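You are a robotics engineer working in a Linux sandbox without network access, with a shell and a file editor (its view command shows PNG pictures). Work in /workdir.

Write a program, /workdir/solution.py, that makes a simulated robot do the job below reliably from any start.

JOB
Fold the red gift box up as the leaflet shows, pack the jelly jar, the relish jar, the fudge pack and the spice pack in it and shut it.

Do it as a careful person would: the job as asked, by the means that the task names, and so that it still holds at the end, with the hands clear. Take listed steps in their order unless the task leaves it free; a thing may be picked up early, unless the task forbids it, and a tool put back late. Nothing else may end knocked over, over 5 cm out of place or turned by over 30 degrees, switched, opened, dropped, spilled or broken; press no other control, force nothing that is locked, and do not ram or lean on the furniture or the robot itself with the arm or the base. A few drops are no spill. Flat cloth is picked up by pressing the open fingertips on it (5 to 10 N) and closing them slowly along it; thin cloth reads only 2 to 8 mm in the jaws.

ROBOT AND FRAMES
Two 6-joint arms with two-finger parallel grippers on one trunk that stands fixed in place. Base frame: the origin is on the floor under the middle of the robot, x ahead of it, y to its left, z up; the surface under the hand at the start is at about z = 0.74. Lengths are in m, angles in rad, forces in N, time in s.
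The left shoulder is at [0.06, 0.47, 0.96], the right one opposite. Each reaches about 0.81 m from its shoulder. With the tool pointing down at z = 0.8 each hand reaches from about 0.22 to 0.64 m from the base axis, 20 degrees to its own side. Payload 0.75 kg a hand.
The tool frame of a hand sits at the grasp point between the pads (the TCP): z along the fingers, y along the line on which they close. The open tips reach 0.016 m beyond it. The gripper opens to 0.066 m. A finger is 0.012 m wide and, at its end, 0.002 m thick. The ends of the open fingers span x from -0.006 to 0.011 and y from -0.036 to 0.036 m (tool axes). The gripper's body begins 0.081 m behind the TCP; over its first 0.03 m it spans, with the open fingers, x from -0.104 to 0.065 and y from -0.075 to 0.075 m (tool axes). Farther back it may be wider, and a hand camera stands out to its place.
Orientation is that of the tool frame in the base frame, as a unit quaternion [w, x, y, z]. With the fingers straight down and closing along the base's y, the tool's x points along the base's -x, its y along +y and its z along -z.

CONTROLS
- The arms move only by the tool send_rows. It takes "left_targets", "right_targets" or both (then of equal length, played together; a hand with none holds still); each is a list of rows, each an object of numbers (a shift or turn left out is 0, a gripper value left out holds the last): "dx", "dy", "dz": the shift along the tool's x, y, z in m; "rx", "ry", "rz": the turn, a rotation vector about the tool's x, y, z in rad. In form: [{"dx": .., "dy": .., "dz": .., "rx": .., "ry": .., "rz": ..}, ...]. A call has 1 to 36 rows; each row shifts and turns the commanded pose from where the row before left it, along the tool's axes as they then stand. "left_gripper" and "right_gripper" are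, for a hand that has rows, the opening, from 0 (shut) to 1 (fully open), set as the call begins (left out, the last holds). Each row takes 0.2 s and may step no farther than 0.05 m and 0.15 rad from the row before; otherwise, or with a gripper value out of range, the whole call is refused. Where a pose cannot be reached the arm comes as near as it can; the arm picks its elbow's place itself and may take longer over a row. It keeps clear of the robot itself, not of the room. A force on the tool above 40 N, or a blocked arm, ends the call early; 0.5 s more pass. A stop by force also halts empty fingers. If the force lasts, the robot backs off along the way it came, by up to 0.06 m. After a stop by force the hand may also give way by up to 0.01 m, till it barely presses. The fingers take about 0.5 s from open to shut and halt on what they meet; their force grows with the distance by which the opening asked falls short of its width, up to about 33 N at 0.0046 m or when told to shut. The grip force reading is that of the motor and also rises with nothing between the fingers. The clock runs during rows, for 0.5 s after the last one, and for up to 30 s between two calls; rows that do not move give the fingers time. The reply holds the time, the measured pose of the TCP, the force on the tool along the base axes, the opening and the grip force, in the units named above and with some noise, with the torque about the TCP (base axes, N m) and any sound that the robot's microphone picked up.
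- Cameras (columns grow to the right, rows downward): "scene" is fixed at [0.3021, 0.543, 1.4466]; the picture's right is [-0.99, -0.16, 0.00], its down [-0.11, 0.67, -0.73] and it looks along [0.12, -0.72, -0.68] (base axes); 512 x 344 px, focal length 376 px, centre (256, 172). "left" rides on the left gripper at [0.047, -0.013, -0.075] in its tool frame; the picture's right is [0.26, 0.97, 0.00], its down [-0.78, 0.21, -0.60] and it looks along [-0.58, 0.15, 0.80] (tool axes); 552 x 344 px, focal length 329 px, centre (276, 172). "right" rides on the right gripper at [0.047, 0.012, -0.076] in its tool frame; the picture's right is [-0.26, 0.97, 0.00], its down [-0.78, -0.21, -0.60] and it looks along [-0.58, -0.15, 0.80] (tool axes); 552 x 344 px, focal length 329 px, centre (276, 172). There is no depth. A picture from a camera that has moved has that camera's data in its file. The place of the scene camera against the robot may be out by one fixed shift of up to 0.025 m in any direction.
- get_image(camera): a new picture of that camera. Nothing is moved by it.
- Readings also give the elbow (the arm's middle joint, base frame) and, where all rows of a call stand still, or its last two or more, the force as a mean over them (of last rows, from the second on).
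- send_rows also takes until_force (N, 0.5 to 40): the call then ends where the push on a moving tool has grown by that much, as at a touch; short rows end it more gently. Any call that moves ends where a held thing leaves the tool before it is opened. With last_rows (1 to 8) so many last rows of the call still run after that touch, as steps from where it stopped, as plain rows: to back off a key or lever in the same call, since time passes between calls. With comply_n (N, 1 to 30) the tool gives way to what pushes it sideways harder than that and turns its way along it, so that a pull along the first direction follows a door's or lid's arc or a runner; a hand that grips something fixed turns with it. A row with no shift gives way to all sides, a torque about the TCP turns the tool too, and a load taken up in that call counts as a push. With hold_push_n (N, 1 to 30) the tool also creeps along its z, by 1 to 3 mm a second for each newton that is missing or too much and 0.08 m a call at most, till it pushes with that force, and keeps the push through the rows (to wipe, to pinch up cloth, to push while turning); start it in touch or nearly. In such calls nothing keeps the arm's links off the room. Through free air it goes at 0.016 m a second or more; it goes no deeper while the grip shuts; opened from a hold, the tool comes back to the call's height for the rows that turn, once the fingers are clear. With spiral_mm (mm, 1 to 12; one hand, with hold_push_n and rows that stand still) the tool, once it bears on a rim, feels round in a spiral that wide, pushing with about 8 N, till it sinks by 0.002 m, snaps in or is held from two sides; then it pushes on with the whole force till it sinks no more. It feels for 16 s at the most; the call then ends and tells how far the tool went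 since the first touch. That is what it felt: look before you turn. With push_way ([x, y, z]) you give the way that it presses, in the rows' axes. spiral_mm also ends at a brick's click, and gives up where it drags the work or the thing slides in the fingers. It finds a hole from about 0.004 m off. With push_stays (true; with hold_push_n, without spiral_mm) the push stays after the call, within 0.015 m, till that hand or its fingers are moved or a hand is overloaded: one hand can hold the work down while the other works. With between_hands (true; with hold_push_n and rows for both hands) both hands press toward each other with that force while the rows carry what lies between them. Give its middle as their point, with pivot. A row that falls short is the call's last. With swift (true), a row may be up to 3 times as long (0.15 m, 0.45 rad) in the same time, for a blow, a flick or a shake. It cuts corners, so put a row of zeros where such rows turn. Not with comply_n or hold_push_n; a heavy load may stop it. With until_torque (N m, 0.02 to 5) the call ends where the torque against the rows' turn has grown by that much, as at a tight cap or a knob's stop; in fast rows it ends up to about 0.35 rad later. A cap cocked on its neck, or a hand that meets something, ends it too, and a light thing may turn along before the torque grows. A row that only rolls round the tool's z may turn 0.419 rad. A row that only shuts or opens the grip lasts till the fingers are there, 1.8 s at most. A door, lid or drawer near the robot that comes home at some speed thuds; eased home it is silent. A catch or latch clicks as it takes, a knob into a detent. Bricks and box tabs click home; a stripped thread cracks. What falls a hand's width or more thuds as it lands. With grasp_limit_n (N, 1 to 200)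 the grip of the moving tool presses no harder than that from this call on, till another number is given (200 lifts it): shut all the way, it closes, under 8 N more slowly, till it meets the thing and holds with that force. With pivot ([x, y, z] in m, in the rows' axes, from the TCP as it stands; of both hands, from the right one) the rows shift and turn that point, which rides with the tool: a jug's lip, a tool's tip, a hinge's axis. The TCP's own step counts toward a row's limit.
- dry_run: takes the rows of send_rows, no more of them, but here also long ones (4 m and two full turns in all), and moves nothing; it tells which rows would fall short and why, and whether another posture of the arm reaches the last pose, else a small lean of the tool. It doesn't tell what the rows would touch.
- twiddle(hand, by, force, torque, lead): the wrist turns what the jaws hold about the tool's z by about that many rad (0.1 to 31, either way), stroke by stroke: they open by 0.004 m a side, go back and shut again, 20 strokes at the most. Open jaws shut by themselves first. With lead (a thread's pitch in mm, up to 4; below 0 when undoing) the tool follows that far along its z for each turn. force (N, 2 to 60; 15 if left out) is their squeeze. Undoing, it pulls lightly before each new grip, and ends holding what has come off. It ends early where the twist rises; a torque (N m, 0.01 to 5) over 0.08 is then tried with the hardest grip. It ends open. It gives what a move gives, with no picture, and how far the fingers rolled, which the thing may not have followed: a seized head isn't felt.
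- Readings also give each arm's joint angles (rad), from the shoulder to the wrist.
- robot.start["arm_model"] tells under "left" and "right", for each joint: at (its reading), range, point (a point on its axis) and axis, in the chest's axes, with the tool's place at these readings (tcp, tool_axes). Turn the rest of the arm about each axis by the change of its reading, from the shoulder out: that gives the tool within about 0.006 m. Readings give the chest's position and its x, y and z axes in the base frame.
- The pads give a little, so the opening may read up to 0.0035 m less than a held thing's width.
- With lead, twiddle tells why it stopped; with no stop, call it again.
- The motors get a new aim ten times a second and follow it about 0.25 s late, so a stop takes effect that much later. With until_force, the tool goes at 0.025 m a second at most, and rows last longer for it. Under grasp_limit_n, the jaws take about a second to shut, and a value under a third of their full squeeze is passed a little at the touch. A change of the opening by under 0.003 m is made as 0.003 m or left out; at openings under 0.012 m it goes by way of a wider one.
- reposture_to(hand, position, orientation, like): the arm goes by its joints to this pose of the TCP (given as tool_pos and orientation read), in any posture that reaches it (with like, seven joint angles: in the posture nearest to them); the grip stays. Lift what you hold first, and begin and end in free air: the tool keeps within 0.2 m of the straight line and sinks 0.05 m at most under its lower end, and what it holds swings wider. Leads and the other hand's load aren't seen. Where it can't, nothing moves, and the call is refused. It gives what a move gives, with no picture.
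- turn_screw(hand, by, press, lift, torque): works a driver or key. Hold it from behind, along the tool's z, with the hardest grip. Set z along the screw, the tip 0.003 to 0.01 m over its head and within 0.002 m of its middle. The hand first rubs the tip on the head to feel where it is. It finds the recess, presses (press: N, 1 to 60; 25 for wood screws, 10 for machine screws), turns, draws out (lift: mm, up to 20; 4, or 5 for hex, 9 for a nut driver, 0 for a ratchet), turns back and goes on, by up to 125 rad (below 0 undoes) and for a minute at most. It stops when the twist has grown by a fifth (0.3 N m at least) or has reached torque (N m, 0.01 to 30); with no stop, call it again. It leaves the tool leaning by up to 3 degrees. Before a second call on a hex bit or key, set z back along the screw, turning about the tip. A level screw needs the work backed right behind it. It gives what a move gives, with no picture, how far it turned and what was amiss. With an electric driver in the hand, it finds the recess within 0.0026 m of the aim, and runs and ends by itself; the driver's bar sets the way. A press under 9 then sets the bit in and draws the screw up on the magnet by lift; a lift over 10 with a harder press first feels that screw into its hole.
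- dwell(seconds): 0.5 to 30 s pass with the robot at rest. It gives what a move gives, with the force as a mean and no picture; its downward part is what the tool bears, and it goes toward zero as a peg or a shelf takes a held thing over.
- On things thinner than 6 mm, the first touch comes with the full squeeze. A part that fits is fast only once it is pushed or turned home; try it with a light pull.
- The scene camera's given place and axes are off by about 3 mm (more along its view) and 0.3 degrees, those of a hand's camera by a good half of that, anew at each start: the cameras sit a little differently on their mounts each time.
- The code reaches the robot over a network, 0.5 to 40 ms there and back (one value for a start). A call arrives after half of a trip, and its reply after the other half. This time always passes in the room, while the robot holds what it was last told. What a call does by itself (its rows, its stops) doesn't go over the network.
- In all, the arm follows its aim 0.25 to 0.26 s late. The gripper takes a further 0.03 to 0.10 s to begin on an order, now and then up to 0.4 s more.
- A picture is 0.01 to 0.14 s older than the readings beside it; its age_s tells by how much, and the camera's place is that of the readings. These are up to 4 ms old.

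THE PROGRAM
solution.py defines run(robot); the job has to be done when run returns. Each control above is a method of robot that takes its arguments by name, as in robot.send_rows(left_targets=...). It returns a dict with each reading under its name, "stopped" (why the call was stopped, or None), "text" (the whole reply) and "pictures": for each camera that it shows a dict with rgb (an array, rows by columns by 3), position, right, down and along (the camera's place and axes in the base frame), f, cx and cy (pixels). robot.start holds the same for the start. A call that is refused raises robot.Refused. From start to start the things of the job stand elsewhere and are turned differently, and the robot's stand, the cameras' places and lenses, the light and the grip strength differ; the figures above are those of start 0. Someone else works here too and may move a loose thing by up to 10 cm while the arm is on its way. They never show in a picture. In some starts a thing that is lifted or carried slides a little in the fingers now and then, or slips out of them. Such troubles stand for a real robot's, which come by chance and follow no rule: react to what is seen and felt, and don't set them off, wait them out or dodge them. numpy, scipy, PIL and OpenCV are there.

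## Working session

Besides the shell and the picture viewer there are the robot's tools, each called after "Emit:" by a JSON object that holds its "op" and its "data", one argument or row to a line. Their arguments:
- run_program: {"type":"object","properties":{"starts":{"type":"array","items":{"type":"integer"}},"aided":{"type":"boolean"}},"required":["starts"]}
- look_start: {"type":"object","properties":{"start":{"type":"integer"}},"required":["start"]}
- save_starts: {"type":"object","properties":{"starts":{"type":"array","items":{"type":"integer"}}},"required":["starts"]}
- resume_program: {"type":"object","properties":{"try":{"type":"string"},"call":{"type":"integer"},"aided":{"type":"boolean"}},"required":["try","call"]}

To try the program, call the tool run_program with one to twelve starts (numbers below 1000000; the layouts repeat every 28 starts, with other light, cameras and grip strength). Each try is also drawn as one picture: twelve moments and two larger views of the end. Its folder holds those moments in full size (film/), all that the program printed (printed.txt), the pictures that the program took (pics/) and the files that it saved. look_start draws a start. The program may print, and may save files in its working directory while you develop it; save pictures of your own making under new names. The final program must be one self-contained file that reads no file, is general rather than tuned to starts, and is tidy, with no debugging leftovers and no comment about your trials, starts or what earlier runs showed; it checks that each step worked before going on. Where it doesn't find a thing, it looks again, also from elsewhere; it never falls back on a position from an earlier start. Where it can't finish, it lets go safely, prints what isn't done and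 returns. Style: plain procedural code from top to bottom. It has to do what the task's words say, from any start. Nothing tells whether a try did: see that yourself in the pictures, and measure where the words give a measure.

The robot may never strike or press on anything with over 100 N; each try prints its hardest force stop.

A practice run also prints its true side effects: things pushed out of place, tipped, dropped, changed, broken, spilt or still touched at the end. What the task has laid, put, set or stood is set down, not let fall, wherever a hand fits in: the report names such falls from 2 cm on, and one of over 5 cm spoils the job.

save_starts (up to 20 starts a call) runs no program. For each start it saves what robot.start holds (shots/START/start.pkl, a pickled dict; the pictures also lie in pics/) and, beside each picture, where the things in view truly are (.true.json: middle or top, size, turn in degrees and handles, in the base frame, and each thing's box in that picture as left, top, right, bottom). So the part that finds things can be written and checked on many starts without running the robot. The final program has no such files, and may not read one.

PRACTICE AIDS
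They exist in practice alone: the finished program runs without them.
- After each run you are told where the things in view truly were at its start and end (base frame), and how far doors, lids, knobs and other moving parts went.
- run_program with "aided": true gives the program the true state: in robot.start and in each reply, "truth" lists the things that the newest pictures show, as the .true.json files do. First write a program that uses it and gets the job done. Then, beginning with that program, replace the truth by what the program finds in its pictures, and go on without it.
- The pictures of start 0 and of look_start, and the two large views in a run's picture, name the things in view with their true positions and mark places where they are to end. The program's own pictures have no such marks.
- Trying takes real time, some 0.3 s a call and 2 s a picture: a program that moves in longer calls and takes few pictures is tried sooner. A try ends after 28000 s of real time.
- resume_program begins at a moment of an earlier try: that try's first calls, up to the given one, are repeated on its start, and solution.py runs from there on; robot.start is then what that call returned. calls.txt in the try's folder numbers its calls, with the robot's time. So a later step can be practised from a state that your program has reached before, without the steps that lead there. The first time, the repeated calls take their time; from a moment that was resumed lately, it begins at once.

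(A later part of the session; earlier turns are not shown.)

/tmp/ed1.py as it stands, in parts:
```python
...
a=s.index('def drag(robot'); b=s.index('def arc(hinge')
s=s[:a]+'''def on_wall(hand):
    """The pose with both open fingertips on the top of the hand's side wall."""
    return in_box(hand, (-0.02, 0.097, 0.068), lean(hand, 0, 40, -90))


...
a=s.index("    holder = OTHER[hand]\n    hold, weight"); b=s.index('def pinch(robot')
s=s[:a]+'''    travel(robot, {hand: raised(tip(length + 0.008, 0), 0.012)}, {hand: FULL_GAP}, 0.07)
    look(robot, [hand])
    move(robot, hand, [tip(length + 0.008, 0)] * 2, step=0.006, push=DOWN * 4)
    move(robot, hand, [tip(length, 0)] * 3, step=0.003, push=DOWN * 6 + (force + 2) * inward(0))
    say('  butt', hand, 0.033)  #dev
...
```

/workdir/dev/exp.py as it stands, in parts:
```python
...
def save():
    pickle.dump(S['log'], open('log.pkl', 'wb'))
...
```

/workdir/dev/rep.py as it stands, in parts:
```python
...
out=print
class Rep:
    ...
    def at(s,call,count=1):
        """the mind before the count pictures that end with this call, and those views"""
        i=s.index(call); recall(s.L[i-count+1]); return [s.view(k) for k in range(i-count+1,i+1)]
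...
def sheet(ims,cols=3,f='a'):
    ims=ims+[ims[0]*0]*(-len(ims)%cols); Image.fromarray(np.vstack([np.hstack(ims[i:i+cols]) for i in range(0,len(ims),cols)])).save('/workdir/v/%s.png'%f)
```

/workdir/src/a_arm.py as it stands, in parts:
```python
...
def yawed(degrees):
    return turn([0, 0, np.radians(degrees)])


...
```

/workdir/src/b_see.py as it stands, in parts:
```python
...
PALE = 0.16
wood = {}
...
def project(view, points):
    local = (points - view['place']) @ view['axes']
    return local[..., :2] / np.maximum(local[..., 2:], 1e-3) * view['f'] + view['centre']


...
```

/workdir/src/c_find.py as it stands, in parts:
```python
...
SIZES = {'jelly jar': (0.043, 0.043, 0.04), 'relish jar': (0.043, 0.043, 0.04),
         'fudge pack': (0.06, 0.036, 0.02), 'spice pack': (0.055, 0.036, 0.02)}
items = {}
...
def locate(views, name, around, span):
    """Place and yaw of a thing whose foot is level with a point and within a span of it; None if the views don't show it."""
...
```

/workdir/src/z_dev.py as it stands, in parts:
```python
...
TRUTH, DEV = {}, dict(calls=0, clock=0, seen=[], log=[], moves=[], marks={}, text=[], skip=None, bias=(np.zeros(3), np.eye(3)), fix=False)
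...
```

```bash
cd /workdir; ls; wc -l src/*.py; ls -d runs/* 2>/dev/null | tail -20; cat dev/rep.py
```

```text
dev
exp
old
pics
runs
shots
solution.py
src
start0
v
  268 src/a_arm.py
  351 src/b_see.py
  179 src/c_find.py
  403 src/d_fold.py
  289 src/e_items.py
  137 src/f_lid.py
  108 src/z_dev.py
 1735 total
runs/041_start16
runs/041_start3
runs/041_start8
runs/042_start3
runs/043_start3
runs/044_start0
runs/044_start1
runs/044_start10
runs/044_start12
runs/044_start16
runs/044_start19
runs/044_start2
runs/044_start24
runs/044_start27
runs/044_start5
runs/044_start6
runs/044_start8
runs/045_start0
runs/046_start1
runs/047_start1
"""Replays logged pictures through the vision code."""
import sys,glob,pickle,copy,time,numpy as np,cv2
from PIL import Image
exec(''.join(open(f).read() for f in sorted(glob.glob('/workdir/src/*.py'))))
np.set_printoptions(precision=2,suppress=True,linewidth=200)
out=print
class Rep:
    def __init__(s,run):
        s.d=sorted(glob.glob('/workdir/runs/'+run))[-1]; s.n=int(s.d.split('start')[-1]); s.L=pickle.load(open(s.d+'/log.pkl','rb'))
        s.start=pickle.load(open(s.d+'/start.pkl','rb')); s.i=0; TRUTH.clear()
    def get_image(s,camera=None):
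        l=s.L[s.i]; s.i+=1; assert camera==l['cam'],(camera,l['cam'])
        for h in HANDS:
            arm[h]['reading']=copy.deepcopy(l['arm'][h]['reading'])
        TRUTH.update(l['truth']); DEV['seen']=l['seen']
        return {'pictures':{camera:dict(l['pic'],rgb=cv2.imdecode(l['pic']['rgb'],1))}}
    def view(s,i): s.i=i; return take_view(s,s.L[i]['cam'])
    def index(s,call): return [l['n'] for l in s.L].index(call)
    def at(s,call,count=1):
        """the mind before the count pictures that end with this call, and those views"""
        i=s.index(call); recall(s.L[i-count+1]); return [s.view(k) for k in range(i-count+1,i+1)]
    def survey(s):
        global travel,anchor,map_table
        travel=lambda *a,**k:True; anchor=lambda h:None; m=map_table
        def keep(v): s.views=v; m(v)
        map_table=keep; set_up(s); scene_error[:]=0; s.i=0; note(s.start)
        try: survey(s)
        finally: map_table=m
        return s.views
def overlay(view,placed=None):
    im=np.uint8(255*(np.clip(view['rgb'],0,255)/255)**.7); im[view['clear']<.5]//=2; im[view['clear']<.5,2]+=60
    pts,px,nr,pn=rim(view,placed or box_panels())
    for x,y in px: im[int(round(y)),int(round(x))]=(0,255,255)
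    return cv2.copyMakeBorder(im,0,0,0,552-im.shape[1],cv2.BORDER_CONSTANT)
def sheet(ims,cols=3,f='a'):
    ims=ims+[ims[0]*0]*(-len(ims)%cols); Image.fromarray(np.vstack([np.hstack(ims[i:i+cols]) for i in range(0,len(ims),cols)])).save('/workdir/v/%s.png'%f)
```

```bash
cd /workdir; cat src/c_find.py
```

```text
# ---------------------------------------------------------------- finding the jars and packs

SIZES = {'jelly jar': (0.043, 0.043, 0.04), 'relish jar': (0.043, 0.043, 0.04),
         'fudge pack': (0.06, 0.036, 0.02), 'spice pack': (0.055, 0.036, 0.02)}
items = {}
table = {}


def outside(name, points, yaw):
    """How far points, given from a thing's middle, lie outside its footprint; below zero inside it."""
    if 'jar' in name:
        return np.linalg.norm(points[..., :2], axis=-1) - SIZES[name][0] / 2
    return (np.abs(points @ yawed(yaw))[..., :2] - np.array(SIZES[name][:2]) / 2).max(-1)


def colour_votes(views, name, points, cell):
    """From -1 to 1 at level points: whether the views show a small patch of the thing's colour there."""
    votes, weights, lettering = 0, 1e-6, disc(int(0.008 / cell) | 1)
    for view in views:
        green, pale = (cv2.morphologyEx(shown(view, colour, points), cv2.MORPH_CLOSE, lettering)
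                       for colour in ((view['tint'] > 2 * PALE) & (view['red'] < -0.095), view['tint'] > PALE))
        patches = green if name == 'spice pack' else pale * (1 - cv2.dilate(green, lettering))
        _, labels, stats, _ = cv2.connectedComponentsWithStats(np.uint8(patches > 0.3))
        bulky = (stats[:, cv2.CC_STAT_AREA] * cell ** 2 > 0.008)[labels] & (labels > 0)
        weight = ~bulky * (view['place'][2] - points[..., 2]) ** 2 / np.linalg.norm(points - view['place'], axis=-1) ** 3
        seen = np.maximum(shown(view, np.ones_like(view['red']), points), patches)
        votes, weights = votes + weight * (2 * patches - seen), weights + weight * seen
    return np.float32(votes / np.maximum(weights, 0.3))


def shape_pattern(name, yaw, cell, eye):
    """Above zero on the thing's top and below zero round it. Its sides, as seen from an eye, are left out."""
    points = grid(np.zeros(3), 0.055, cell)
    inside = np.clip((-outside(name, points, yaw) - 0.002 * ('jar' in name)) / 0.008, 0, 1)
    beyond = np.min([outside(name, points + (points - eye) * depth / eye[2], yaw) for depth in np.linspace(0, 0.02, 3)], 0)
    around = np.clip(beyond / 0.008, 0, 1) * (beyond < 0.014)
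    return np.float32(inside / inside.sum() - around / around.sum()) / 2


def locate(views, name, around, span):
    """Place and yaw of a thing whose foot is level with a point and within a span of it; None if the views don't show it."""
    close = len(views) == 1
    cell, level = 0.001 if close else 0.003, np.array([0, 0, SIZES[name][2] if close or 'jar' in name else 0.013])
    points = grid(around + level, span + 0.055, cell)
    votes = colour_votes(views, name, points, cell)
    yaws = [0] if 'jar' in name else range(0, 180, 3)
    patterns = [shape_pattern(name, yaw, cell, views[0]['place'] - around - level if close else -DOWN) for yaw in yaws]
    scores = np.array([cv2.filter2D(votes, -1, pattern) for pattern in patterns])
    in_sight = np.array([cv2.filter2D(np.abs(votes), -1, np.abs(pattern)) for pattern in patterns])
    allowed = (scores > 0.55) & (np.abs(points - around)[..., :2].max(-1) < span) & (points[..., 0] > 0.25) & (points[..., 0] < 0.76)
    for other in items:
        if other != name:
            allowed &= outside(other, points - items[other]['place'], items[other]['yaw']) > 0.008
    k, i, j = np.unravel_index(np.where(allowed, scores - 0.8 * close * in_sight, -1).argmax(), scores.shape)
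    DEV['score'] = scores[k, i, j] if allowed.any() else scores.max()  #dev
    return dict(place=points[i, j] - level, yaw=yaws[k]) if allowed.any() else None


def yellowness(views, place):
    """How yellow the side of a jar is in the view that shows it best: the relish is yellow, the jelly dark red."""
    side, most = place + [0, 0, 0.006] + 0.021 * np.array([yawed(a)[0] for a in range(0, 360, 10)]), 0
    for view in views:
        colour = view['rgb'] / wood[view['camera']] + 0.05
        most = max(most, np.percentile(shown(view, np.log(colour[..., 1] / colour[..., 2]), side), 90))
    return most


def find_items(views):
    """Finds the four things on the table. True if the views show them all."""
    items.clear()
    for name in reversed(SIZES):
        found = locate(views, name, np.array([0.48, 0, TABLE]), 0.55)
        if not found:
            return False
        items[name] = found
    items['jelly jar'], items['relish jar'] = sorted((items['jelly jar'], items['relish jar']), key=lambda jar: yellowness(views, jar['place']))
    return True


def map_table(views):
    """Finds how far the table reaches to each side, and the foot of the leaflet at its back."""
    points = grid(np.array([0.5, 0, TABLE]), 0.6, 0.005)
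    x, y = points[:, 0, 0], points[0, :, 1]
    bare, seen, steps, pairs = 0, 1e-6, 0, 1e-6
    for view in views:
        clear = shown(view, np.ones_like(view['red']), points) > 0.99
        bare, seen = bare + shown(view, view['tint'] < PALE, points), seen + clear
        if view['camera'] in HANDS:
            colour = np.log(cv2.blur(sample(view['rgb'], project(view, points)), (1, 9)) + 5)
            usable = cv2.erode(np.uint8(clear & (shown(view, view['red'], points) < 0.15)), np.ones((9, 5)))
            steps, pairs = steps + np.abs(np.roll(colour, 2, 1) - np.roll(colour, -2, 1)).max(2) * usable, pairs + usable
    near = np.min([outside(name, points - item['place'], item['yaw']) for name, item in items.items()], 0)
    known = (pairs > 0.5) & (near > 0.015) & (points[..., 0] > 0.3) & (points[..., 0] < 0.72)
    edge = np.array([np.percentile(column[rows], 35) if rows.sum() > 8 else 1 for column, rows in zip((steps / pairs).T, known.T)])
    DEV['edge'] = y, edge  #dev
    for hand, side in SIDE.items():
        used = max([0.235] + [side * item['place'][1] for item in items.values()])
        table[hand] = used, min([0.5] + list(side * y[(side * y > used + 0.025) & (edge > 0.15)]))
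    taken = (bare < 0.25 * seen) & (seen > 0.5) & (near > 0.015) & (points[..., 0] > 0.55) & (y > -table['right'][1]) & (y < table['left'][1])
    taken = cv2.morphologyEx(np.uint8(taken), cv2.MORPH_OPEN, np.ones((2, 3)))
    feet = np.array([[x[column.argmax()], across, TABLE] for column, across in zip(taken.T, y) if column.any()] + [[1.1, 0, TABLE]])
    table['leaflet'] = np.vstack([feet + [0.25 * height, 0, height] for height in np.arange(0, 0.25, 0.015)])


# ---------------------------------------------------------------- looking

SURVEY = [(0.33, 0.19, 1.00, -20, 0, 10), (0.27, 0.26, 0.96, -25, 30, 10), (0.41, 0.20, 0.91, 10, 35, -10), (0.36, 0.12, 0.88, 30, 15, 10),
          (0.47, 0.13, 0.90, 15, 0, 135), (0.29, 0.22, 0.94, 25, -10, 130), (0.37, 0.30, 0.97, 15, -5, 5)]
LOOKOUTS = [(0.30, 0.27, 0.92, 5, 5, 45), (0.33, 0.30, 1.00, 5, 10, 25), (0.40, 0.32, 0.97, 20, -5, 5), (0.29, 0.30, 0.98, -20, 10, 30)]


def lookout(hand, x, w, z, *angles):
    return np.array([x, SIDE[hand] * w, z]), lean(hand, *angles)


def rest_pose(hand):
    return lookout(hand, *LOOKOUTS[0])


def views_from(robot, places, hands=HANDS):
    views = []
    for place in places:
        travel(robot, {hand: lookout(hand, *place) for hand in hands}, dict.fromkeys(hands, FULL_GAP), 0.14)
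        views += [take_view(robot, hand) for hand in hands]
    return views


def survey(robot):
    """Finds the blank and, with it as a target, where the hands and the cameras truly are; then all the rest."""
    learn_wood(robot)
    views = views_from(robot, SURVEY)
    for more in (LOOKOUTS, None):
        box.update(origin=np.array([0.3, 0, TABLE]), axes=np.eye(3), angles=dict.fromkeys(CREASES, 0))
        rough_box(views[:4], range(-60, 61, 2))
        fit_arms(views[:4], (40, 40, 25, 12))
        if fit_arms(views, (40, 25, 12, 8, 5, 4, 3)) > 0.55:
            break
        if not more:
            raise Stuck('the flat box is not to be found')
        views = views_from(robot, SURVEY[:2] + more + SURVEY[2:])
    for hand in HANDS:
        anchor(hand)
        arm[hand]['goal'] = true_pose(hand)
    scene, blank = take_view(robot, 'scene'), dict(box)
    scene_error[:] = fit_box([scene], slack=(1e-5, 1e-5), camera_slack=(0.015, 0.005))[1]
    box.update(blank)
    if not find_items(views + [scene]) and not find_items(views_from(robot, LOOKOUTS) + [take_view(robot, 'scene')]):
        raise Stuck('not all four things are to be found')
    map_table(views + [scene])


def measure(views, doubtful):
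    """Fits the box to the views, the doubtful creases at any angle. Gives the share of its rim that fits."""
    share = fit_box(views)[0]
    for name in doubtful:
        rough_crease(views, name)
    return fit_box(views, doubtful)[0] if doubtful else share


def look(robot, hands, *doubtful):
    """Follows the box with the scene camera and those of the given hands. Gives the creases' angles."""
    measure([take_view(robot, camera) for camera in ('scene', *hands)], doubtful)
    return box['angles']


def find_box(robot, *doubtful):
    """Finds the box, wherever it has got to, with both hands out of the way. Gives the creases' angles."""
    expected = dict(box, angles=dict(box['angles']))
    for place in LOOKOUTS:
        views = views_from(robot, [place]) + [take_view(robot, 'scene')]
        for afresh in (False, True):
            box.update(expected, angles=dict(expected['angles']))
            if afresh:
                rough_box(views, range(-42, 43, 3))
            if measure([dict(view) for view in views], doubtful) > 0.55:
                return box['angles']
    raise Stuck('the box is not to be found in the shape that it should have')
```

```bash
cd /workdir; cat src/e_items.py
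```

```text
# ---------------------------------------------------------------- handling the jars and packs

PAD = np.array([0.0038, 0, 0.008])
SLOTS = {'jelly jar': (0.031, 0.031), 'relish jar': (0.031, -0.031), 'fudge pack': (-0.027, 0.03), 'spice pack': (-0.027, -0.03)}


def hand_for(name):
    return min(HANDS, key=lambda hand: bearing(hand, items[name]['place'])[1] - 0.08 * SIDE[hand] * np.sign(SLOTS[name][1]))


def item_grip(name, place, heading, tilt, back):
    """The pose that holds a thing standing at a place. The tool leans along the heading; its back is turned by `back`."""
    R = yawed(heading) @ lean('left', tilt, 0, back)
    return place + [0, 0, 0.022 if 'jar' in name else 0.013] - R @ PAD, R


def eyeing(grip):
    """The pose from which the hand's camera has the thing of this grip in full view."""
    return raised(shifted(grip, grip[1] @ [0.025, 0, -0.06]), 0.012)


def opening_for(name):
    return min(FULL_GAP, SIZES[name][1] + 0.022)


def box_points(placed):
    return np.vstack([EDGES[name][:, :3] @ placed[name][0].T + placed[name][1] for name in PANELS])


def obstacles(name):
    """Points on all that a hand with this thing must keep clear of."""
    card = box_points(box_panels())
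    points = [table['leaflet'], card[card[:, 2] > TABLE + 0.02]]
    for other, item in items.items():
        if other != name:
            top = grid(np.array([0, 0, SIZES[other][2]]), 0.036, 0.006)
            points.append(item['place'] + top[outside(other, top, item['yaw']) < 0.002])
    return np.vstack(points)


def clearance(pose, opening, points):
    """Roughly how far the fingers and the gripper's body are from the nearest of some points."""
    x, y, z = ((points - pose[0]) @ pose[1]).T
    back = TIP[2] - z
    parts = ([-back, back - 0.1, np.abs(x - 0.002) - 0.007 - 0.33 * back, np.abs(y) - opening / 2 - 0.002 - np.minimum(0.4 * back, 0.026)],
             [0.09 - back, np.abs(x) - 0.036, np.abs(y) - 0.078],
             [0.09 - back, back - 0.12, np.abs(x - 0.048) - 0.018, np.abs(y) - 0.028],
             [0.112 - back, back - 0.17, np.abs(x + 0.07) - 0.04, np.abs(y) - 0.025])
    return min(np.max(part, 0).min() for part in parts)


def grip_merit(hand, name, place, heading, tilt, back, points):
    """The room round a grip, up to what is enough; None if it is out of reach."""
    pose = item_grip(name, place, heading, tilt, back)
    for q in (posture(hand, other) for other in (raised(pose, 0.08), raised(eyeing(pose), 0.02), drawn_back(pose, -0.01))):
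        if q is None or q[5] < 0.25 or abs(q[6]) > 2.85:
            return None
    return min([0.015] + [clearance(other, opening_for(name), points) for other in (pose, raised(pose, 0.04), raised(pose, 0.08), eyeing(pose))])


def best_grip(hand, name, place, yaw, tilts, back):
    """(merit, heading, tilt) of the best grip of a thing at a place; None if there is none. With no yaw, any heading will do."""
    points, straight, found = obstacles(name), bearing(hand, place)[0] + SIDE[hand] * 25, []
    if yaw is None:
        headings = [straight + SIDE[hand] * more for more in (0, 20, -20, 40, -40, 60, 80)]
    else:
        headings = [straight + (yaw - straight + 90) % 180 - 90 + more for more in ((0, 180) if back else (0, 12, -12))]
    for tilt in tilts:
        for heading in headings:
            merit = grip_merit(hand, name, place, heading, tilt, back, points)
            if merit is not None:
                found.append((merit - 0.0002 * len(found), heading, tilt))
                if merit > 0.012:
                    return found[-1]
    return max(found, default=None)


def grip_in_place(hand, name, tilts, back):
    return best_grip(hand, name, items[name]['place'], None if 'jar' in name else items[name]['yaw'], tilts, back)


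def seek_item(robot, name):
    """Finds a thing that is not where it was thought to be, looking from one place after another."""
    views = []
    for place in LOOKOUTS:
        views += views_from(robot, [place]) + [take_view(robot, 'scene')]
        found = locate(views, name, np.array([0.48, 0, TABLE]), 0.55)
        say('  sought %s %s' % (name, found and found['place']))  #dev
        if found:
            items[name] = found
            return
    raise Stuck(f'the {name} is not to be found')


def see_item(robot, hand, name, around, span=0.035):
    return locate([take_view(robot, hand)], name, around, span)


def wide_of_box(hand, pose):
    """The pose, moved out so far that the hand can pass the lid and its wings if they stand."""
    return shifted(pose, [-0.01, SIDE[hand] * max(0, 0.27 - SIDE[hand] * pose[0][1]) * (box['angles']['back'] > 45), 0])


def reach_over(robot, hand, pose, opening):
    """Takes the empty hand to a pose over the table."""
    if arm[OTHER[hand]]['goal'][0][0] > 0.45:
        go_back(robot, OTHER[hand])
    travel(robot, {hand: wide_of_box(hand, raised(pose, 0.02))}, {hand: opening}, 0.10)
    move(robot, hand, [pose] * 2)


def go_back(robot, hand):
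    travel(robot, {hand: wide_of_box(hand, raised(arm[hand]['goal'], 0.01))})
    go_home(robot, hand, 0.11)


def holds(hand, name):
    return abs(gap(hand) - SIZES[name][1]) < 0.012


def pick(robot, hand, name, heading, tilt, back):
    """Looks at the thing from close above and takes it. True if it is in the hand; else its place is found anew."""
    item = items[name]
    above = eyeing(item_grip(name, item['place'], heading, tilt, back))
    reach_over(robot, hand, above, opening_for(name))
    seen = see_item(robot, hand, name, item['place'])
    if seen:
        items[name], twist = seen, 0 if 'jar' in name else (seen['yaw'] - item['yaw'] + 90) % 180 - 90
        if np.linalg.norm(seen['place'] - item['place']) > 0.015 or abs(twist) > 12:
            return False
        grip = item_grip(name, seen['place'], heading + twist, tilt, back)
        move(robot, hand, [raised(grip, 0.04), grip, grip], step=0.012)
        if true_pose(hand)[0][2] < grip[0][2] + 0.008:
            move(robot, hand, [grip] * 5, 0, grasp_limit_n=18)
            say('  took ' + name, hand)  #dev
            if holds(hand, name):
                return True
        move(robot, hand, [grip] * 2 + [above], FULL_GAP, grasp_limit_n=200)
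    go_back(robot, hand)
    seek_item(robot, name)
    return False


def carry(robot, hand, name, poses):
    return drive(robot, {hand: poses}, carrying=True) and holds(hand, name)


def set_down(robot, hand, name, pose, height):
    """Lowers the held thing until it stands, lets it go and rises. True if it was held to the last."""
    move(robot, hand, [raised(pose, 0.012)], step=0.015)
    move(robot, hand, [pose, pose], step=0.004)
    say('  down', hand)  #dev
    pose, held = arm[hand]['goal'], holds(hand, name)
    move(robot, hand, [pose] * 3, SIZES[name][1] + 0.008, grasp_limit_n=200)
    move(robot, hand, [raised(pose, height)], step=0.015)
    anchor(hand)
    return held


def recover(robot, hand, name):
    """After a carry that was stopped: puts down what is still held, and finds the thing again."""
    if holds(hand, name):
        p, R = arm[hand]['goal']
        set_down(robot, hand, name, (np.array([p[0], p[1], TABLE + 0.03]), R), 0.09)
    move(robot, hand, [arm[hand]['goal']], FULL_GAP, grasp_limit_n=200)
    go_back(robot, hand)
    seek_item(robot, name)


def draw_nearer(robot, hand, name):
    """Slides a thing that can't be gripped where it lies nearer, under the pressed fingertips."""
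    top = items[name]['place'] + [0, 0, SIZES[name][2]]
    pull = 0.06 * unit([0.3, SIDE[hand] * table[hand][0], top[2]] - top)
    reach_over(robot, hand, raised(fingertips_on(hand, top), 0.04), 0)
    move(robot, hand, [fingertips_on(hand, top)] * 3, step=0.008, push=DOWN * 4)
    move(robot, hand, [fingertips_on(hand, top + pull)] * 2, step=0.008, push=DOWN * 5)
    move(robot, hand, [raised(arm[hand]['goal'], 0.07)], FULL_GAP, 0.015)
    say('  drew ' + name, hand)  #dev
    go_back(robot, hand)
    seek_item(robot, name)


def shift_item(robot, hand, name, spot):
    """Stands a thing on another spot of the table, or at least gets nearer to doing so."""
    for tilt in (5, 12, 19, 26, 33):
        start, end = grip_in_place(hand, name, [tilt], 0), best_grip(hand, name, spot, None, [tilt], 0)
        if start and end and (min(start[0], end[0]) > 0.003 or tilt == 33):
            break
    else:
        draw_nearer(robot, hand, name)
        return
    if not pick(robot, hand, name, start[1], tilt, 0):
        return
    lifted, pose = raised(arm[hand]['goal'], 0.05), item_grip(name, spot, end[1], tilt, 0)
    if not carry(robot, hand, name, through(hand, [lifted, wide_of_box(hand, lifted), raised(pose, 0.05)], 0.025)):
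        recover(robot, hand, name)
        return
    set_down(robot, hand, name, pose, 0.045)
    move(robot, hand, [eyeing(pose)] * 2)
    items[name] = see_item(robot, hand, name, spot) or dict(place=spot, yaw=end[1])


def room_from_work(name, spots):
    """How far a thing at each of these spots is from where the blank and the hands will sweep the table, and from behind the box."""
    x, w = spots[:, 0], np.abs(spots[:, 1])
    swept = np.vstack([box_points(placements(box['origin'] + (FLAT_PLACE - box['origin']) * share, yawed((1 - share) * box_yaw()), {}))
                       for share in np.linspace(0, 1, 9)])
    rooms = [np.maximum(x - (0.565 if 'jar' in name else 0.545), w - 0.305), np.maximum(x - 0.46, w - 0.40), w - 0.16,
             cKDTree(swept).query(spots)[0] - 0.005]
    return np.min(rooms, 0) - (0.025 if 'jar' in name else 0.035)


def parking_spot(hand, name):
    """A spot out of the way that is on the table, within reach and clear of the leaflet and the other things."""
    spots = grid(np.array([0.55, SIDE[hand] * 0.32, TABLE]), 0.13, 0.005).reshape(-1, 3)
    w, distance, (used, edge) = np.abs(spots[:, 1]), bearing(hand, spots)[1], table[hand]
    rooms = [room_from_work(name, spots), 2 * (edge - 0.025 - w), 0.66 - distance, cKDTree(table['leaflet']).query(spots)[0] - 0.05]
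    rooms += [np.linalg.norm(spots - item['place'], axis=1) - 0.068 for other, item in items.items() if other != name]
    merit = np.minimum(np.min(rooms, 0), 0.008) - 0.02 * np.maximum(w - used, 0) - 0.01 * distance
    return spots[merit.argmax()]


def clear_table(robot):
    """Stands the jars and packs out of the way of the folding."""
    for _ in range(14):
        in_the_way = [name for name in items if room_from_work(name, items[name]['place'][None])[0] < -0.006]
        if not in_the_way:
            return
        name = max(in_the_way, key=lambda name: items[name]['place'][0])
        hand = hand_for(name)
        shift_item(robot, hand, name, parking_spot(hand, name))
    raise Stuck('the things cannot be put out of the way')


def in_the_box(place):
    return (np.abs(box['axes'].T @ (place - box['origin']))[:2] < [0.058, 0.085]).all()


def put_in(robot, hand, name, tilt):
    """Carries the held thing round to its slot in the box and sets it down there."""
    slot = box['origin'] + box['axes'] @ [*SLOTS[name], CARD]
    pose = item_grip(name, slot, box_yaw() + SIDE[hand] * 4 * ('jar' in name), tilt, 180)
    above, lifted = raised(pose, 0.08), raised(arm[hand]['goal'], 0.05)
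    aside = np.array([0.40, SIDE[hand] * 0.26, lifted[0][2]]), lifted[1]
    beside = shifted(above, box_way(hand, [-0.02, 0.15, 0]))
    if not (carry(robot, hand, name, through(hand, [lifted, wide_of_box(hand, lifted), aside], 0.025)) and carry(robot, hand, name, swing(hand, beside) + [beside])):
        recover(robot, hand, name)
        return
    expected = slot + beside[0] - pose[0] + true_pose(hand)[0] - beside[0]
    held = see_item(robot, hand, name, expected, 0.02)
    if held:
        pose = shifted(pose, box['axes'][:, 0] * (box['axes'][:, 0] @ (expected - held['place'])))
    say('  in hand %s' % (held and np.round((held['place'] - expected) * 1000, 1),))  #dev
    if not carry(robot, hand, name, through(hand, [shifted(raised(pose, 0.08), box_way(hand, [-0.01, 0, 0])), raised(pose, 0.08)], 0.025)):
        recover(robot, hand, name)
        return
    placed = set_down(robot, hand, name, pose, 0.08)
    seen = see_item(robot, hand, name, slot)
    move(robot, hand, [beside])
    if seen or placed:
        items[name] = seen or dict(place=slot, yaw=box_yaw())
    else:
        seek_item(robot, name)


def pack(robot, name):
    """Packs one thing. The hand holds it with the camera ahead, so that the hand's back clears the lid."""
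    tilt = 28 if 'jar' in name else 4
    for _ in range(7):
        if in_the_box(items[name]['place']):
            return
        hand = hand_for(name)
        grip = grip_in_place(hand, name, [tilt], 180)
        if not grip or grip[0] < 0.002:
            shift_item(robot, hand, name, np.array([0.42, SIDE[hand] * 0.225, TABLE]))
        elif pick(robot, hand, name, grip[1], tilt, 180):
            put_in(robot, hand, name, tilt)
    if not in_the_box(items[name]['place']):
        raise Stuck(f'the {name} cannot be packed')


def pack_all(robot):
    for name in SIZES:
        square_up(robot, WORK_PLACE, on_wall, 1.7)
        pack(robot, name)
        find_box(robot)
        mark(name)  #dev
```

```bash
cd /workdir; sed -n 1,400p src/b_see.py | grep -n "def \|^[A-Za-z_]* *=" ; sed -n '/^def learn_wood/,/^def rim/p' src/b_see.py; cat /tmp/v9.py; cat dev/mont.py
```

```text
4:CARD = 0.003
7:def mirrored(points, along, across):
11:def both_sides(half):
15:def blank_panels():
38:def edge_samples(outline):
47:PANELS = blank_panels()
48:OUTLINES = {name: np.array(panel[3]) / 1000 for name, panel in PANELS.items()}
49:EDGES = {name: edge_samples(outline) for name, outline in OUTLINES.items()}
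50:CREASES = list(PANELS)[1:]
53:def hangs_on(name, crease):
57:def placements(origin, axes, angles):
69:def face(name, placed, z=CARD / 2):
73:def box_panels(**angles):
79:FINGER = np.array([[-1, 0, 16], [8.6, 0, 16], [-1, 1, 16], [8.6, 1, 16], [-17, 18, -24], [18, 18, -24], [-27, 6, -50], [23, 6, -44],
81:PALE = 0.16
82:wood = {}
83:scene_error = np.zeros(6)
86:def project(view, points):
91:def sample(image, pixels):
96:def grid(middle, span, cell):
102:def disc(size):
106:def plain_view(picture):
113:def learn_wood(robot):
122:def nudge(view, error):
126:def take_view(robot, camera):
151:def place_camera(view):
160:def shown(view, image, points):
167:def paint(mask, view, polygon):
179:def facing(view, name, placed):
185:def silhouette(view, placed):
192:def telling(view, placed):
203:def red_votes(view):
207:def rim(view, placed):
223:def seek_edges(view, pixels, normals, reach):
237:def rim_errors(view, placed, reach):
249:def motions_about(point):
254:def robust_step(J, errors, reach, state, spread):
264:def shift_box(step):
268:def rough_box(views, yaws):
288:def rough_crease(views, name):
290:    def covered(angle):
298:def fit_box(views, doubtful=(), slack=(0.015, 0.06), camera_slack=None):
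329:def fit_arms(views, reaches):
def learn_wood(robot):
    """The table's colour in each camera, against which the other colours are judged."""
    for camera, picture in robot.start['pictures'].items():
        view = plain_view(picture)
        pixels = project(view, grid([0.5, 0, TABLE], 0.3, 0.005))
        rgb = sample(view['rgb'], pixels)
        wood[camera] = np.median(rgb[(rgb[..., 0] > 1.5 * rgb[..., 2]) & (rgb[..., 0] > 50) & (sample(view['red'], pixels) < 0.15)], 0)


def nudge(view, error):
    view.update(place=view['place'] + error[:3], axes=turn(error[3:]) @ view['axes'])


def take_view(robot, camera):
    """A picture with its camera's place, how red and how pale each pixel is, and where the robot hides the view."""
    view = plain_view(robot.get_image(camera=camera)['pictures'][camera])
    colour = view['rgb'] / wood[camera]
    view.update(camera=camera, tint=np.log((colour[..., 1] + 0.05) / (colour[..., 0] + 0.05)))
    dark = (view['rgb'].max(2) < 45) & (view['red'] < 0.15) & (view['red'] > -0.08)
    if camera in HANDS:
        p, R = read_pose(camera)
        fingers = np.zeros(dark.shape, np.uint8)
        for side in (1, -1):
            pixels = project(view, ((FINGER + [0, gap(camera) / 2, 0]) * [1, side, 1]) @ R.T + p)
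            cv2.fillConvexPoly(fingers, cv2.convexHull(np.int32(pixels)), 1)
        hidden = cv2.dilate(cv2.morphologyEx(np.uint8(dark), cv2.MORPH_OPEN, disc(7)), disc(7)) | cv2.dilate(fingers, disc(25))
        q = np.array(arm[camera]['reading']['joint angles'])
        p, R = forward(camera, q)[:2]
        view.update(q=q, on_tool=(R.T @ (view['place'] - p), R.T @ view['axes']))
        place_camera(view)
    else:
        grey = (view['tint'] > PALE) & (view['red'] > -0.07) & (colour[..., 0] < 1.25)
        hidden = cv2.dilate(cv2.morphologyEx(np.uint8(dark | grey), cv2.MORPH_OPEN, disc(5)), disc(7))
        nudge(view, scene_error)
    view['clear'] = np.float32(1 - hidden)
    return view


def place_camera(view):
    """Sets a hand camera's true place; gives how it shifts and turns with the joint offsets and the mount."""
    state = arm[view['camera']]
    p, R, points, axes = forward(view['camera'], view['q'] + state['offsets'])
    view['place'] = p + R @ (view['on_tool'][0] + state['mount'][:3])
    view['axes'] = R @ turn(state['mount'][3:]) @ view['on_tool'][1]
    return np.hstack([np.hstack([np.cross(axes, view['place'] - points), axes]).T, np.kron(np.eye(2), R)])


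def shown(view, image, points):
    """What an image of the view holds at these points; zero where they are hidden or out of the picture."""
    return sample(np.float32(image) * view['clear'], project(view, points)) * ((points - view['place']) @ view['axes'][:, 2] > 0.02)


# ---------------------------------------------------------------- finding the box

def paint(mask, view, polygon):
    local, kept = (polygon - view['place']) @ view['axes'], []
    for a, b in zip(local, np.roll(local, -1, 0)):
        if a[2] > 0.01:
            kept.append(a)
        if (a[2] > 0.01) != (b[2] > 0.01):
            kept.append(a + (b - a) * (0.01 - a[2]) / (b[2] - a[2]))
    if len(kept) > 2:
        kept = np.array(kept)
        cv2.fillPoly(mask, [np.int32(np.round(8 * (kept[:, :2] / kept[:, 2:] * view['f'] + view['centre'])))], 1, shift=3)


def facing(view, name, placed):
    """Which face of a panel is turned to the camera. The faces are red, the cut edges are not."""
    R, shift = placed[name][:2]
    return CARD * ((view['place'] - shift) @ R[:, 2] > CARD / 2)


def silhouette(view, placed):
    mask = np.zeros(view['red'].shape, np.uint8)
    for name in PANELS:
        paint(mask, view, face(name, placed, facing(view, name, placed)))
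    return cv2.morphologyEx(mask, cv2.MORPH_CLOSE, np.ones((3, 3))).astype(np.float32)


def telling(view, placed):
    """The clear part of a view, less the panels seen edge-on, whose cut edge hides where the red ends."""
    mask = view['clear'].copy()
    for name in PANELS:
        corners = face(name, placed)
        ray = corners.mean(0) - view['place']
        if abs(ray @ placed[name][0][:, 2]) * 0.065 * view['f'] < 3.5 * (ray @ ray) and ((corners - view['place']) @ view['axes'][:, 2] > 0.02).all():
            cv2.polylines(mask, [np.int32(np.round(project(view, corners)))], True, 0, 3)
    return mask


def red_votes(view):
    return np.clip((view['red'] - 0.18) / 0.06, -1, 1)


def rim(view, placed):
exec(open('/workdir/dev/rep.py').read())
r=Rep(sys.argv[1]); ims=[]
calls=[l['n'] for l in r.L if 'see_item' in l['by']]
if len(sys.argv)>2: calls=eval('calls['+sys.argv[2]+']')
for c in calls:
    v=r.at(c)[0]; name=min(SIZES,key=lambda n:np.linalg.norm(TRUTH[n]['centre']-true_pose(v['camera'])[0]))
    t=TRUTH[name]; foot=np.array(t['centre'])+DEV['bias'][0]-[0,0,SIZES[name][2]/2]
    found=locate([v],name,foot,0.035); print(c,name,found and item_error(name,found),round(float(DEV['score']),2))
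    im=np.uint8(255*(np.clip(v['rgb'],0,255)/255)**.7); b=np.dstack([255*(v['tint']>PALE),255*((v['tint']>2*PALE)&(v['red']<-0.095)),255*(1-v['clear'])]).astype(np.uint8)
    s=SIZES[name]
    for z in (0,s[2]):
        P=foot+[0,0,z]+(np.array([yawed(a)[0] for a in range(0,360,15)])*s[0]/2 if 'jar' in name else np.array([[1,1,0],[1,-1,0],[-1,-1,0],[-1,1,0]])*np.array(s)/2@yawed(t['yaw']).T)
        for x in (im,b): cv2.polylines(x,[np.int32(project(v,P))],True,(0,255,255),1)
    ims.append(cv2.resize(np.hstack([im[:,100:450],b[:,100:450]]),None,fx=0.7,fy=0.7))
sheet(ims,3)
import sys, glob, pickle, numpy as np
from PIL import Image, ImageDraw
# usage: mont.py run [cols] [scale] [from] [to]
d=sorted(glob.glob(f'/workdir/runs/{sys.argv[1]}*'))[-1]
cols=int(sys.argv[2]) if len(sys.argv)>2 else 3
sc=float(sys.argv[3]) if len(sys.argv)>3 else 1
fs=[f for f in sorted(glob.glob(d+'/pics/*.png')) if not f.split('/')[-1].startswith('000')]
if len(sys.argv)>4: fs=eval('fs['+sys.argv[4]+']') if ':' in sys.argv[4] else [fs[int(i)] for i in sys.argv[4].split(',')]
W,H=int(552*sc),int(344*sc)
out=Image.new('RGB',(W*cols,H*((len(fs)+cols-1)//cols)))
for i,f in enumerate(fs):
    im=Image.open(f).convert('RGB')
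    if 'scene' not in f: im=im.rotate(180)
    im=Image.fromarray((255*(np.array(im)/255.)**0.7).astype(np.uint8))
    im=im.resize((int(im.width*sc),H),Image.LANCZOS); ImageDraw.Draw(im).text((3,3),f.split('/')[-1],fill=(255,255,0))
    out.paste(im,(W*(i%cols),H*(i//cols)))
out.save('/workdir/v/a.png'); print(d,len(fs))
```

```bash
cd /workdir; cat > /tmp/w1.py <<'EOF'
exec(open('/workdir/dev/rep.py').read())
r=Rep('044_start16')
for l in r.L:
    if 325<l['n']<380: out(l['n'],l['cam'],l['by'][-3:] if isinstance(l['by'],list) else l['by'])
ims=[]
for c in [335]:
    v=r.at(c)[0]
    for n in SIZES: out(n,np.round(TRUTH[n]['centre'],3),TRUTH[n]['yaw'], items[n])
    out(DEV['bias'])
    name='jelly jar'
    f=locate([v],name,items[name]['place'],0.035); out(f,DEV['score'])
    im=np.uint8(255*(np.clip(v['rgb'],0,255)/255)**.7); b=np.dstack([255*(v['tint']>PALE),255*((v['tint']>2*PALE)&(v['red']<-0.095)),255*(1-v['clear'])]).astype(np.uint8)
    t=TRUTH[name]; foot=np.array(t['centre'])+DEV['bias'][0]-[0,0,SIZES[name][2]/2]
    for ft,col in ((foot,(0,255,255)),(f['place'],(255,255,0))):
        P=ft+[0,0,0.04]+np.array([yawed(a)[0] for a in range(0,360,15)])*0.043/2
        for x in (im,b): cv2.polylines(x,[np.int32(project(v,P))],True,col,1)
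    ims+=[im,b]
sheet(ims,2)
EOF
python3 /tmp/w1.py; grep -n "jelly\|sought" runs/044_start16/dev.txt | head -40
```

```text
330 left ['find_box', 'views_from', 'take_view']
331 right ['find_box', 'views_from', 'take_view']
332 scene ['g', 'find_box', 'take_view']
335 left ['see_item', 'see_item', 'take_view']
342 left ['seek_item', 'views_from', 'take_view']
343 right ['seek_item', 'views_from', 'take_view']
344 scene ['pick', 'seek_item', 'take_view']
346 left ['seek_item', 'views_from', 'take_view']
347 right ['seek_item', 'views_from', 'take_view']
348 scene ['pick', 'seek_item', 'take_view']
351 left ['see_item', 'see_item', 'take_view']
355 left ['see_item', 'see_item', 'take_view']
359 left ['see_item', 'see_item', 'take_view']
363 left ['see_item', 'see_item', 'take_view']
367 left ['see_item', 'see_item', 'take_view']
371 left ['see_item', 'see_item', 'take_view']
jelly jar [0.65 0.23 0.76] -9.0 {'place': array([0.64, 0.25, 0.74]), 'yaw': 0}
relish jar [ 0.64 -0.29  0.76] 122.0 {'place': array([ 0.64, -0.29,  0.74]), 'yaw': 0}
fudge pack [0.57 0.22 0.75] 140.0 {'place': array([0.58, 0.22, 0.74]), 'yaw': 138}
spice pack [ 0.59 -0.23  0.75] -2.0 {'place': array([ 0.59, -0.24,  0.74]), 'yaw': 177}
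(array([ 0., -0.,  0.]), array([[ 1.  ,  0.01,  0.  ],
       [-0.01,  1.  ,  0.  ],
       [ 0.  ,  0.  ,  1.  ]]))
{'place': array([0.65, 0.25, 0.74]), 'yaw': 0} 0.9890712
10:   item 41 jelly jar 0.85 [ 1.6 -1.9  0. ] [481. 254. 760.] 0
11:43 54s   took jelly jar [207.5 242.1  12.1] g41.8 [-2.  0.  4.]  | 316 -18 741 y9 t0
13:   item 50 jelly jar 0.93 [ 1.6 -4.9  0. ] [640. 257. 760.] 0
104:   item 335 jelly jar 0.99 [-6.4 24.1  0. ] [651. 227. 760.] 0
105:337 570s   took jelly jar [238.5 222.1  14.3] g0.0 [-5.  3.  3.]  | 430 10 741 y5 t0
106:344 579s   sought jelly jar None  | 430 10 741 y5 t0
107:348 581s   sought jelly jar [0.543 0.237 0.74 ]  | 430 10 741 y5 t0
108:   item 351 jelly jar 0.78 [-129.4   23.1    0. ] [663. 195. 760.] 0
109:   item 355 jelly jar 0.83 [-124.4   40.1    0. ] [663. 195. 760.] 0
110:   item 359 jelly jar 0.79 [-129.4   23.1    0. ] [663. 195. 760.] 0
111:   item 363 jelly jar 0.82 [-123.4   42.1    0. ] [663. 195. 760.] 0
112:   item 367 jelly jar 0.80 [-129.4   23.1    0. ] [663. 195. 760.] 0
113:   item 371 jelly jar 0.83 [-123.4   42.1    0. ] [663. 195. 760.] 0
```

View /workdir/v/a.png

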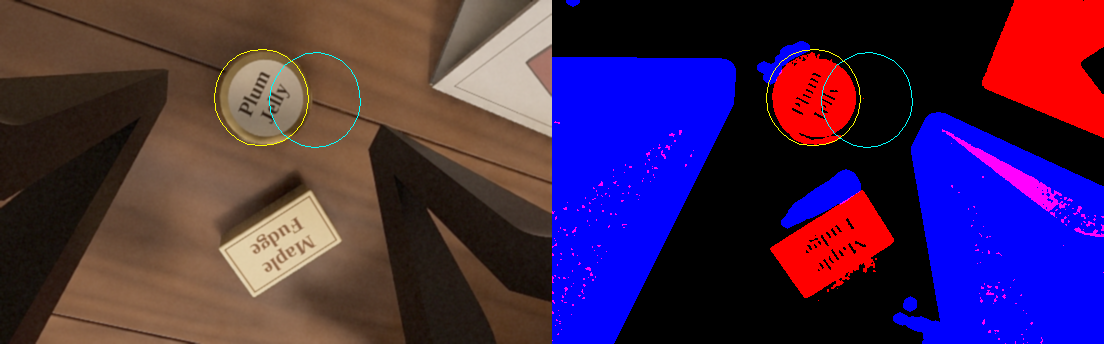

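```bash
cd /workdir; cat > /tmp/w2.py <<'EOF'
exec(open('/workdir/dev/rep.py').read())
r=Rep('044_start16')
vs=r.at(344,3)+r.at(348,3)
ims=[]
for v in vs:
    im=np.uint8(255*(np.clip(v['rgb'],0,255)/255)**.7); im[v['clear']<.5]//=2
    for name in SIZES:
        t=TRUTH[name]; foot=np.array(t['centre'])+DEV['bias'][0]-[0,0,SIZES[name][2]/2]
        P=foot+[0,0,SIZES[name][2]]+np.array([yawed(a)[0] for a in range(0,360,15)])*0.043/2
        cv2.polylines(im,[np.int32(project(v,P))],True,(0,255,255),1)
    ims.append(cv2.copyMakeBorder(im,0,0,0,552-im.shape[1],cv2.BORDER_CONSTANT))
sheet(ims,3)
EOF
python3 /tmp/w2.py
```

```text
(no output)
```

View /workdir/v/a.png

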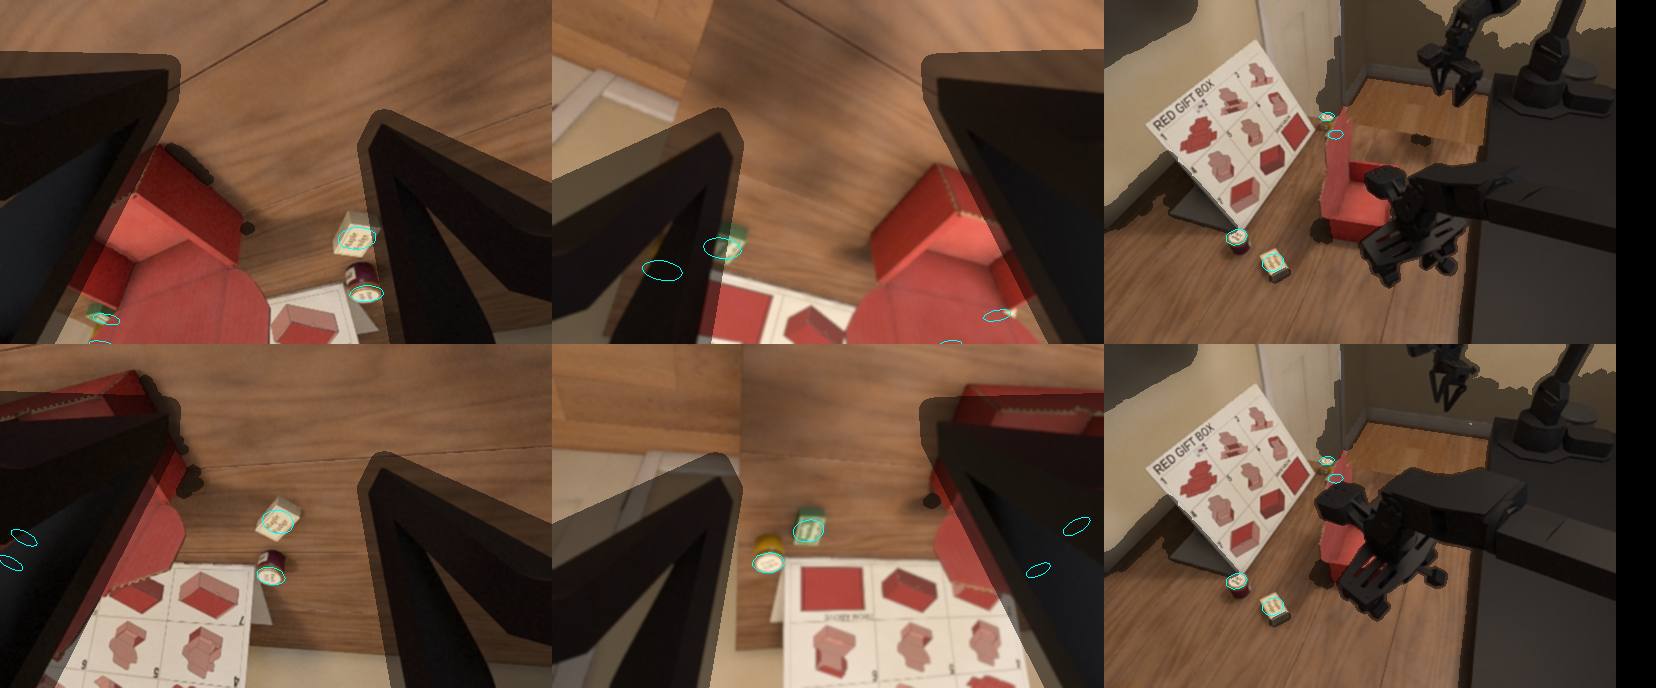

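```bash
cd /workdir; sed -n '/^def plain_view/,/^def learn_wood/p' src/b_see.py; cat > /tmp/w3.py <<'EOF'
exec(open('/workdir/dev/rep.py').read())
r=Rep('044_start16')
vs=r.at(344,3)+r.at(348,3)
rows=[]
for k,name in ((0,'jelly jar'),(3,'jelly jar'),(5,'jelly jar'),(4,'relish jar')):
    v=vs[k]; c=np.int32(project(v,np.array(TRUTH[name]['centre'])))
    col=v['rgb']/wood[v['camera']]+0.05
    def crop(a): return cv2.resize(a[max(0,c[1]-55):max(0,c[1]-55)+90,c[0]-45:c[0]+45],None,fx=3,fy=3,interpolation=cv2.INTER_NEAREST)
    def cm(a,s): return cv2.applyColorMap(np.uint8(np.clip(128+128*a/s,0,255)),cv2.COLORMAP_JET)[...,::-1]
    im=np.uint8(255*(np.clip(v['rgb'],0,255)/255)**.7)
    rows.append(np.hstack([cv2.resize(crop(x),(270,270)) for x in (im,cm(v['tint'],0.6),cm(np.log(col[...,2]/col[...,1]),0.6),cm(np.log(col[...,0]),1.2))]))
Image.fromarray(np.vstack(rows)).save('v/a.png'); out(wood)
EOF
python3 /tmp/w3.py
```

```text
def plain_view(picture):
    rgb = cv2.GaussianBlur(picture['rgb'].astype(np.float32), (0, 0), 0.8)
    axes = Rotation.from_matrix(np.column_stack([picture['right'], picture['down'], picture['along']])).as_matrix()
    return dict(rgb=rgb, place=np.array(picture['position']), axes=axes, f=picture['f'], centre=np.array([picture['cx'], picture['cy']]) - 0.5,
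                red=(rgb[..., 0] - 2 * rgb[..., 1] + rgb[..., 2]) / (rgb.sum(2) + 30))


def learn_wood(robot):
{'scene': array([90.62, 54.91, 32.43], dtype=float32), 'right': array([120.94,  72.88,  42.64], dtype=float32), 'left': array([111.26,  67.29,  39.52], dtype=float32)}
```

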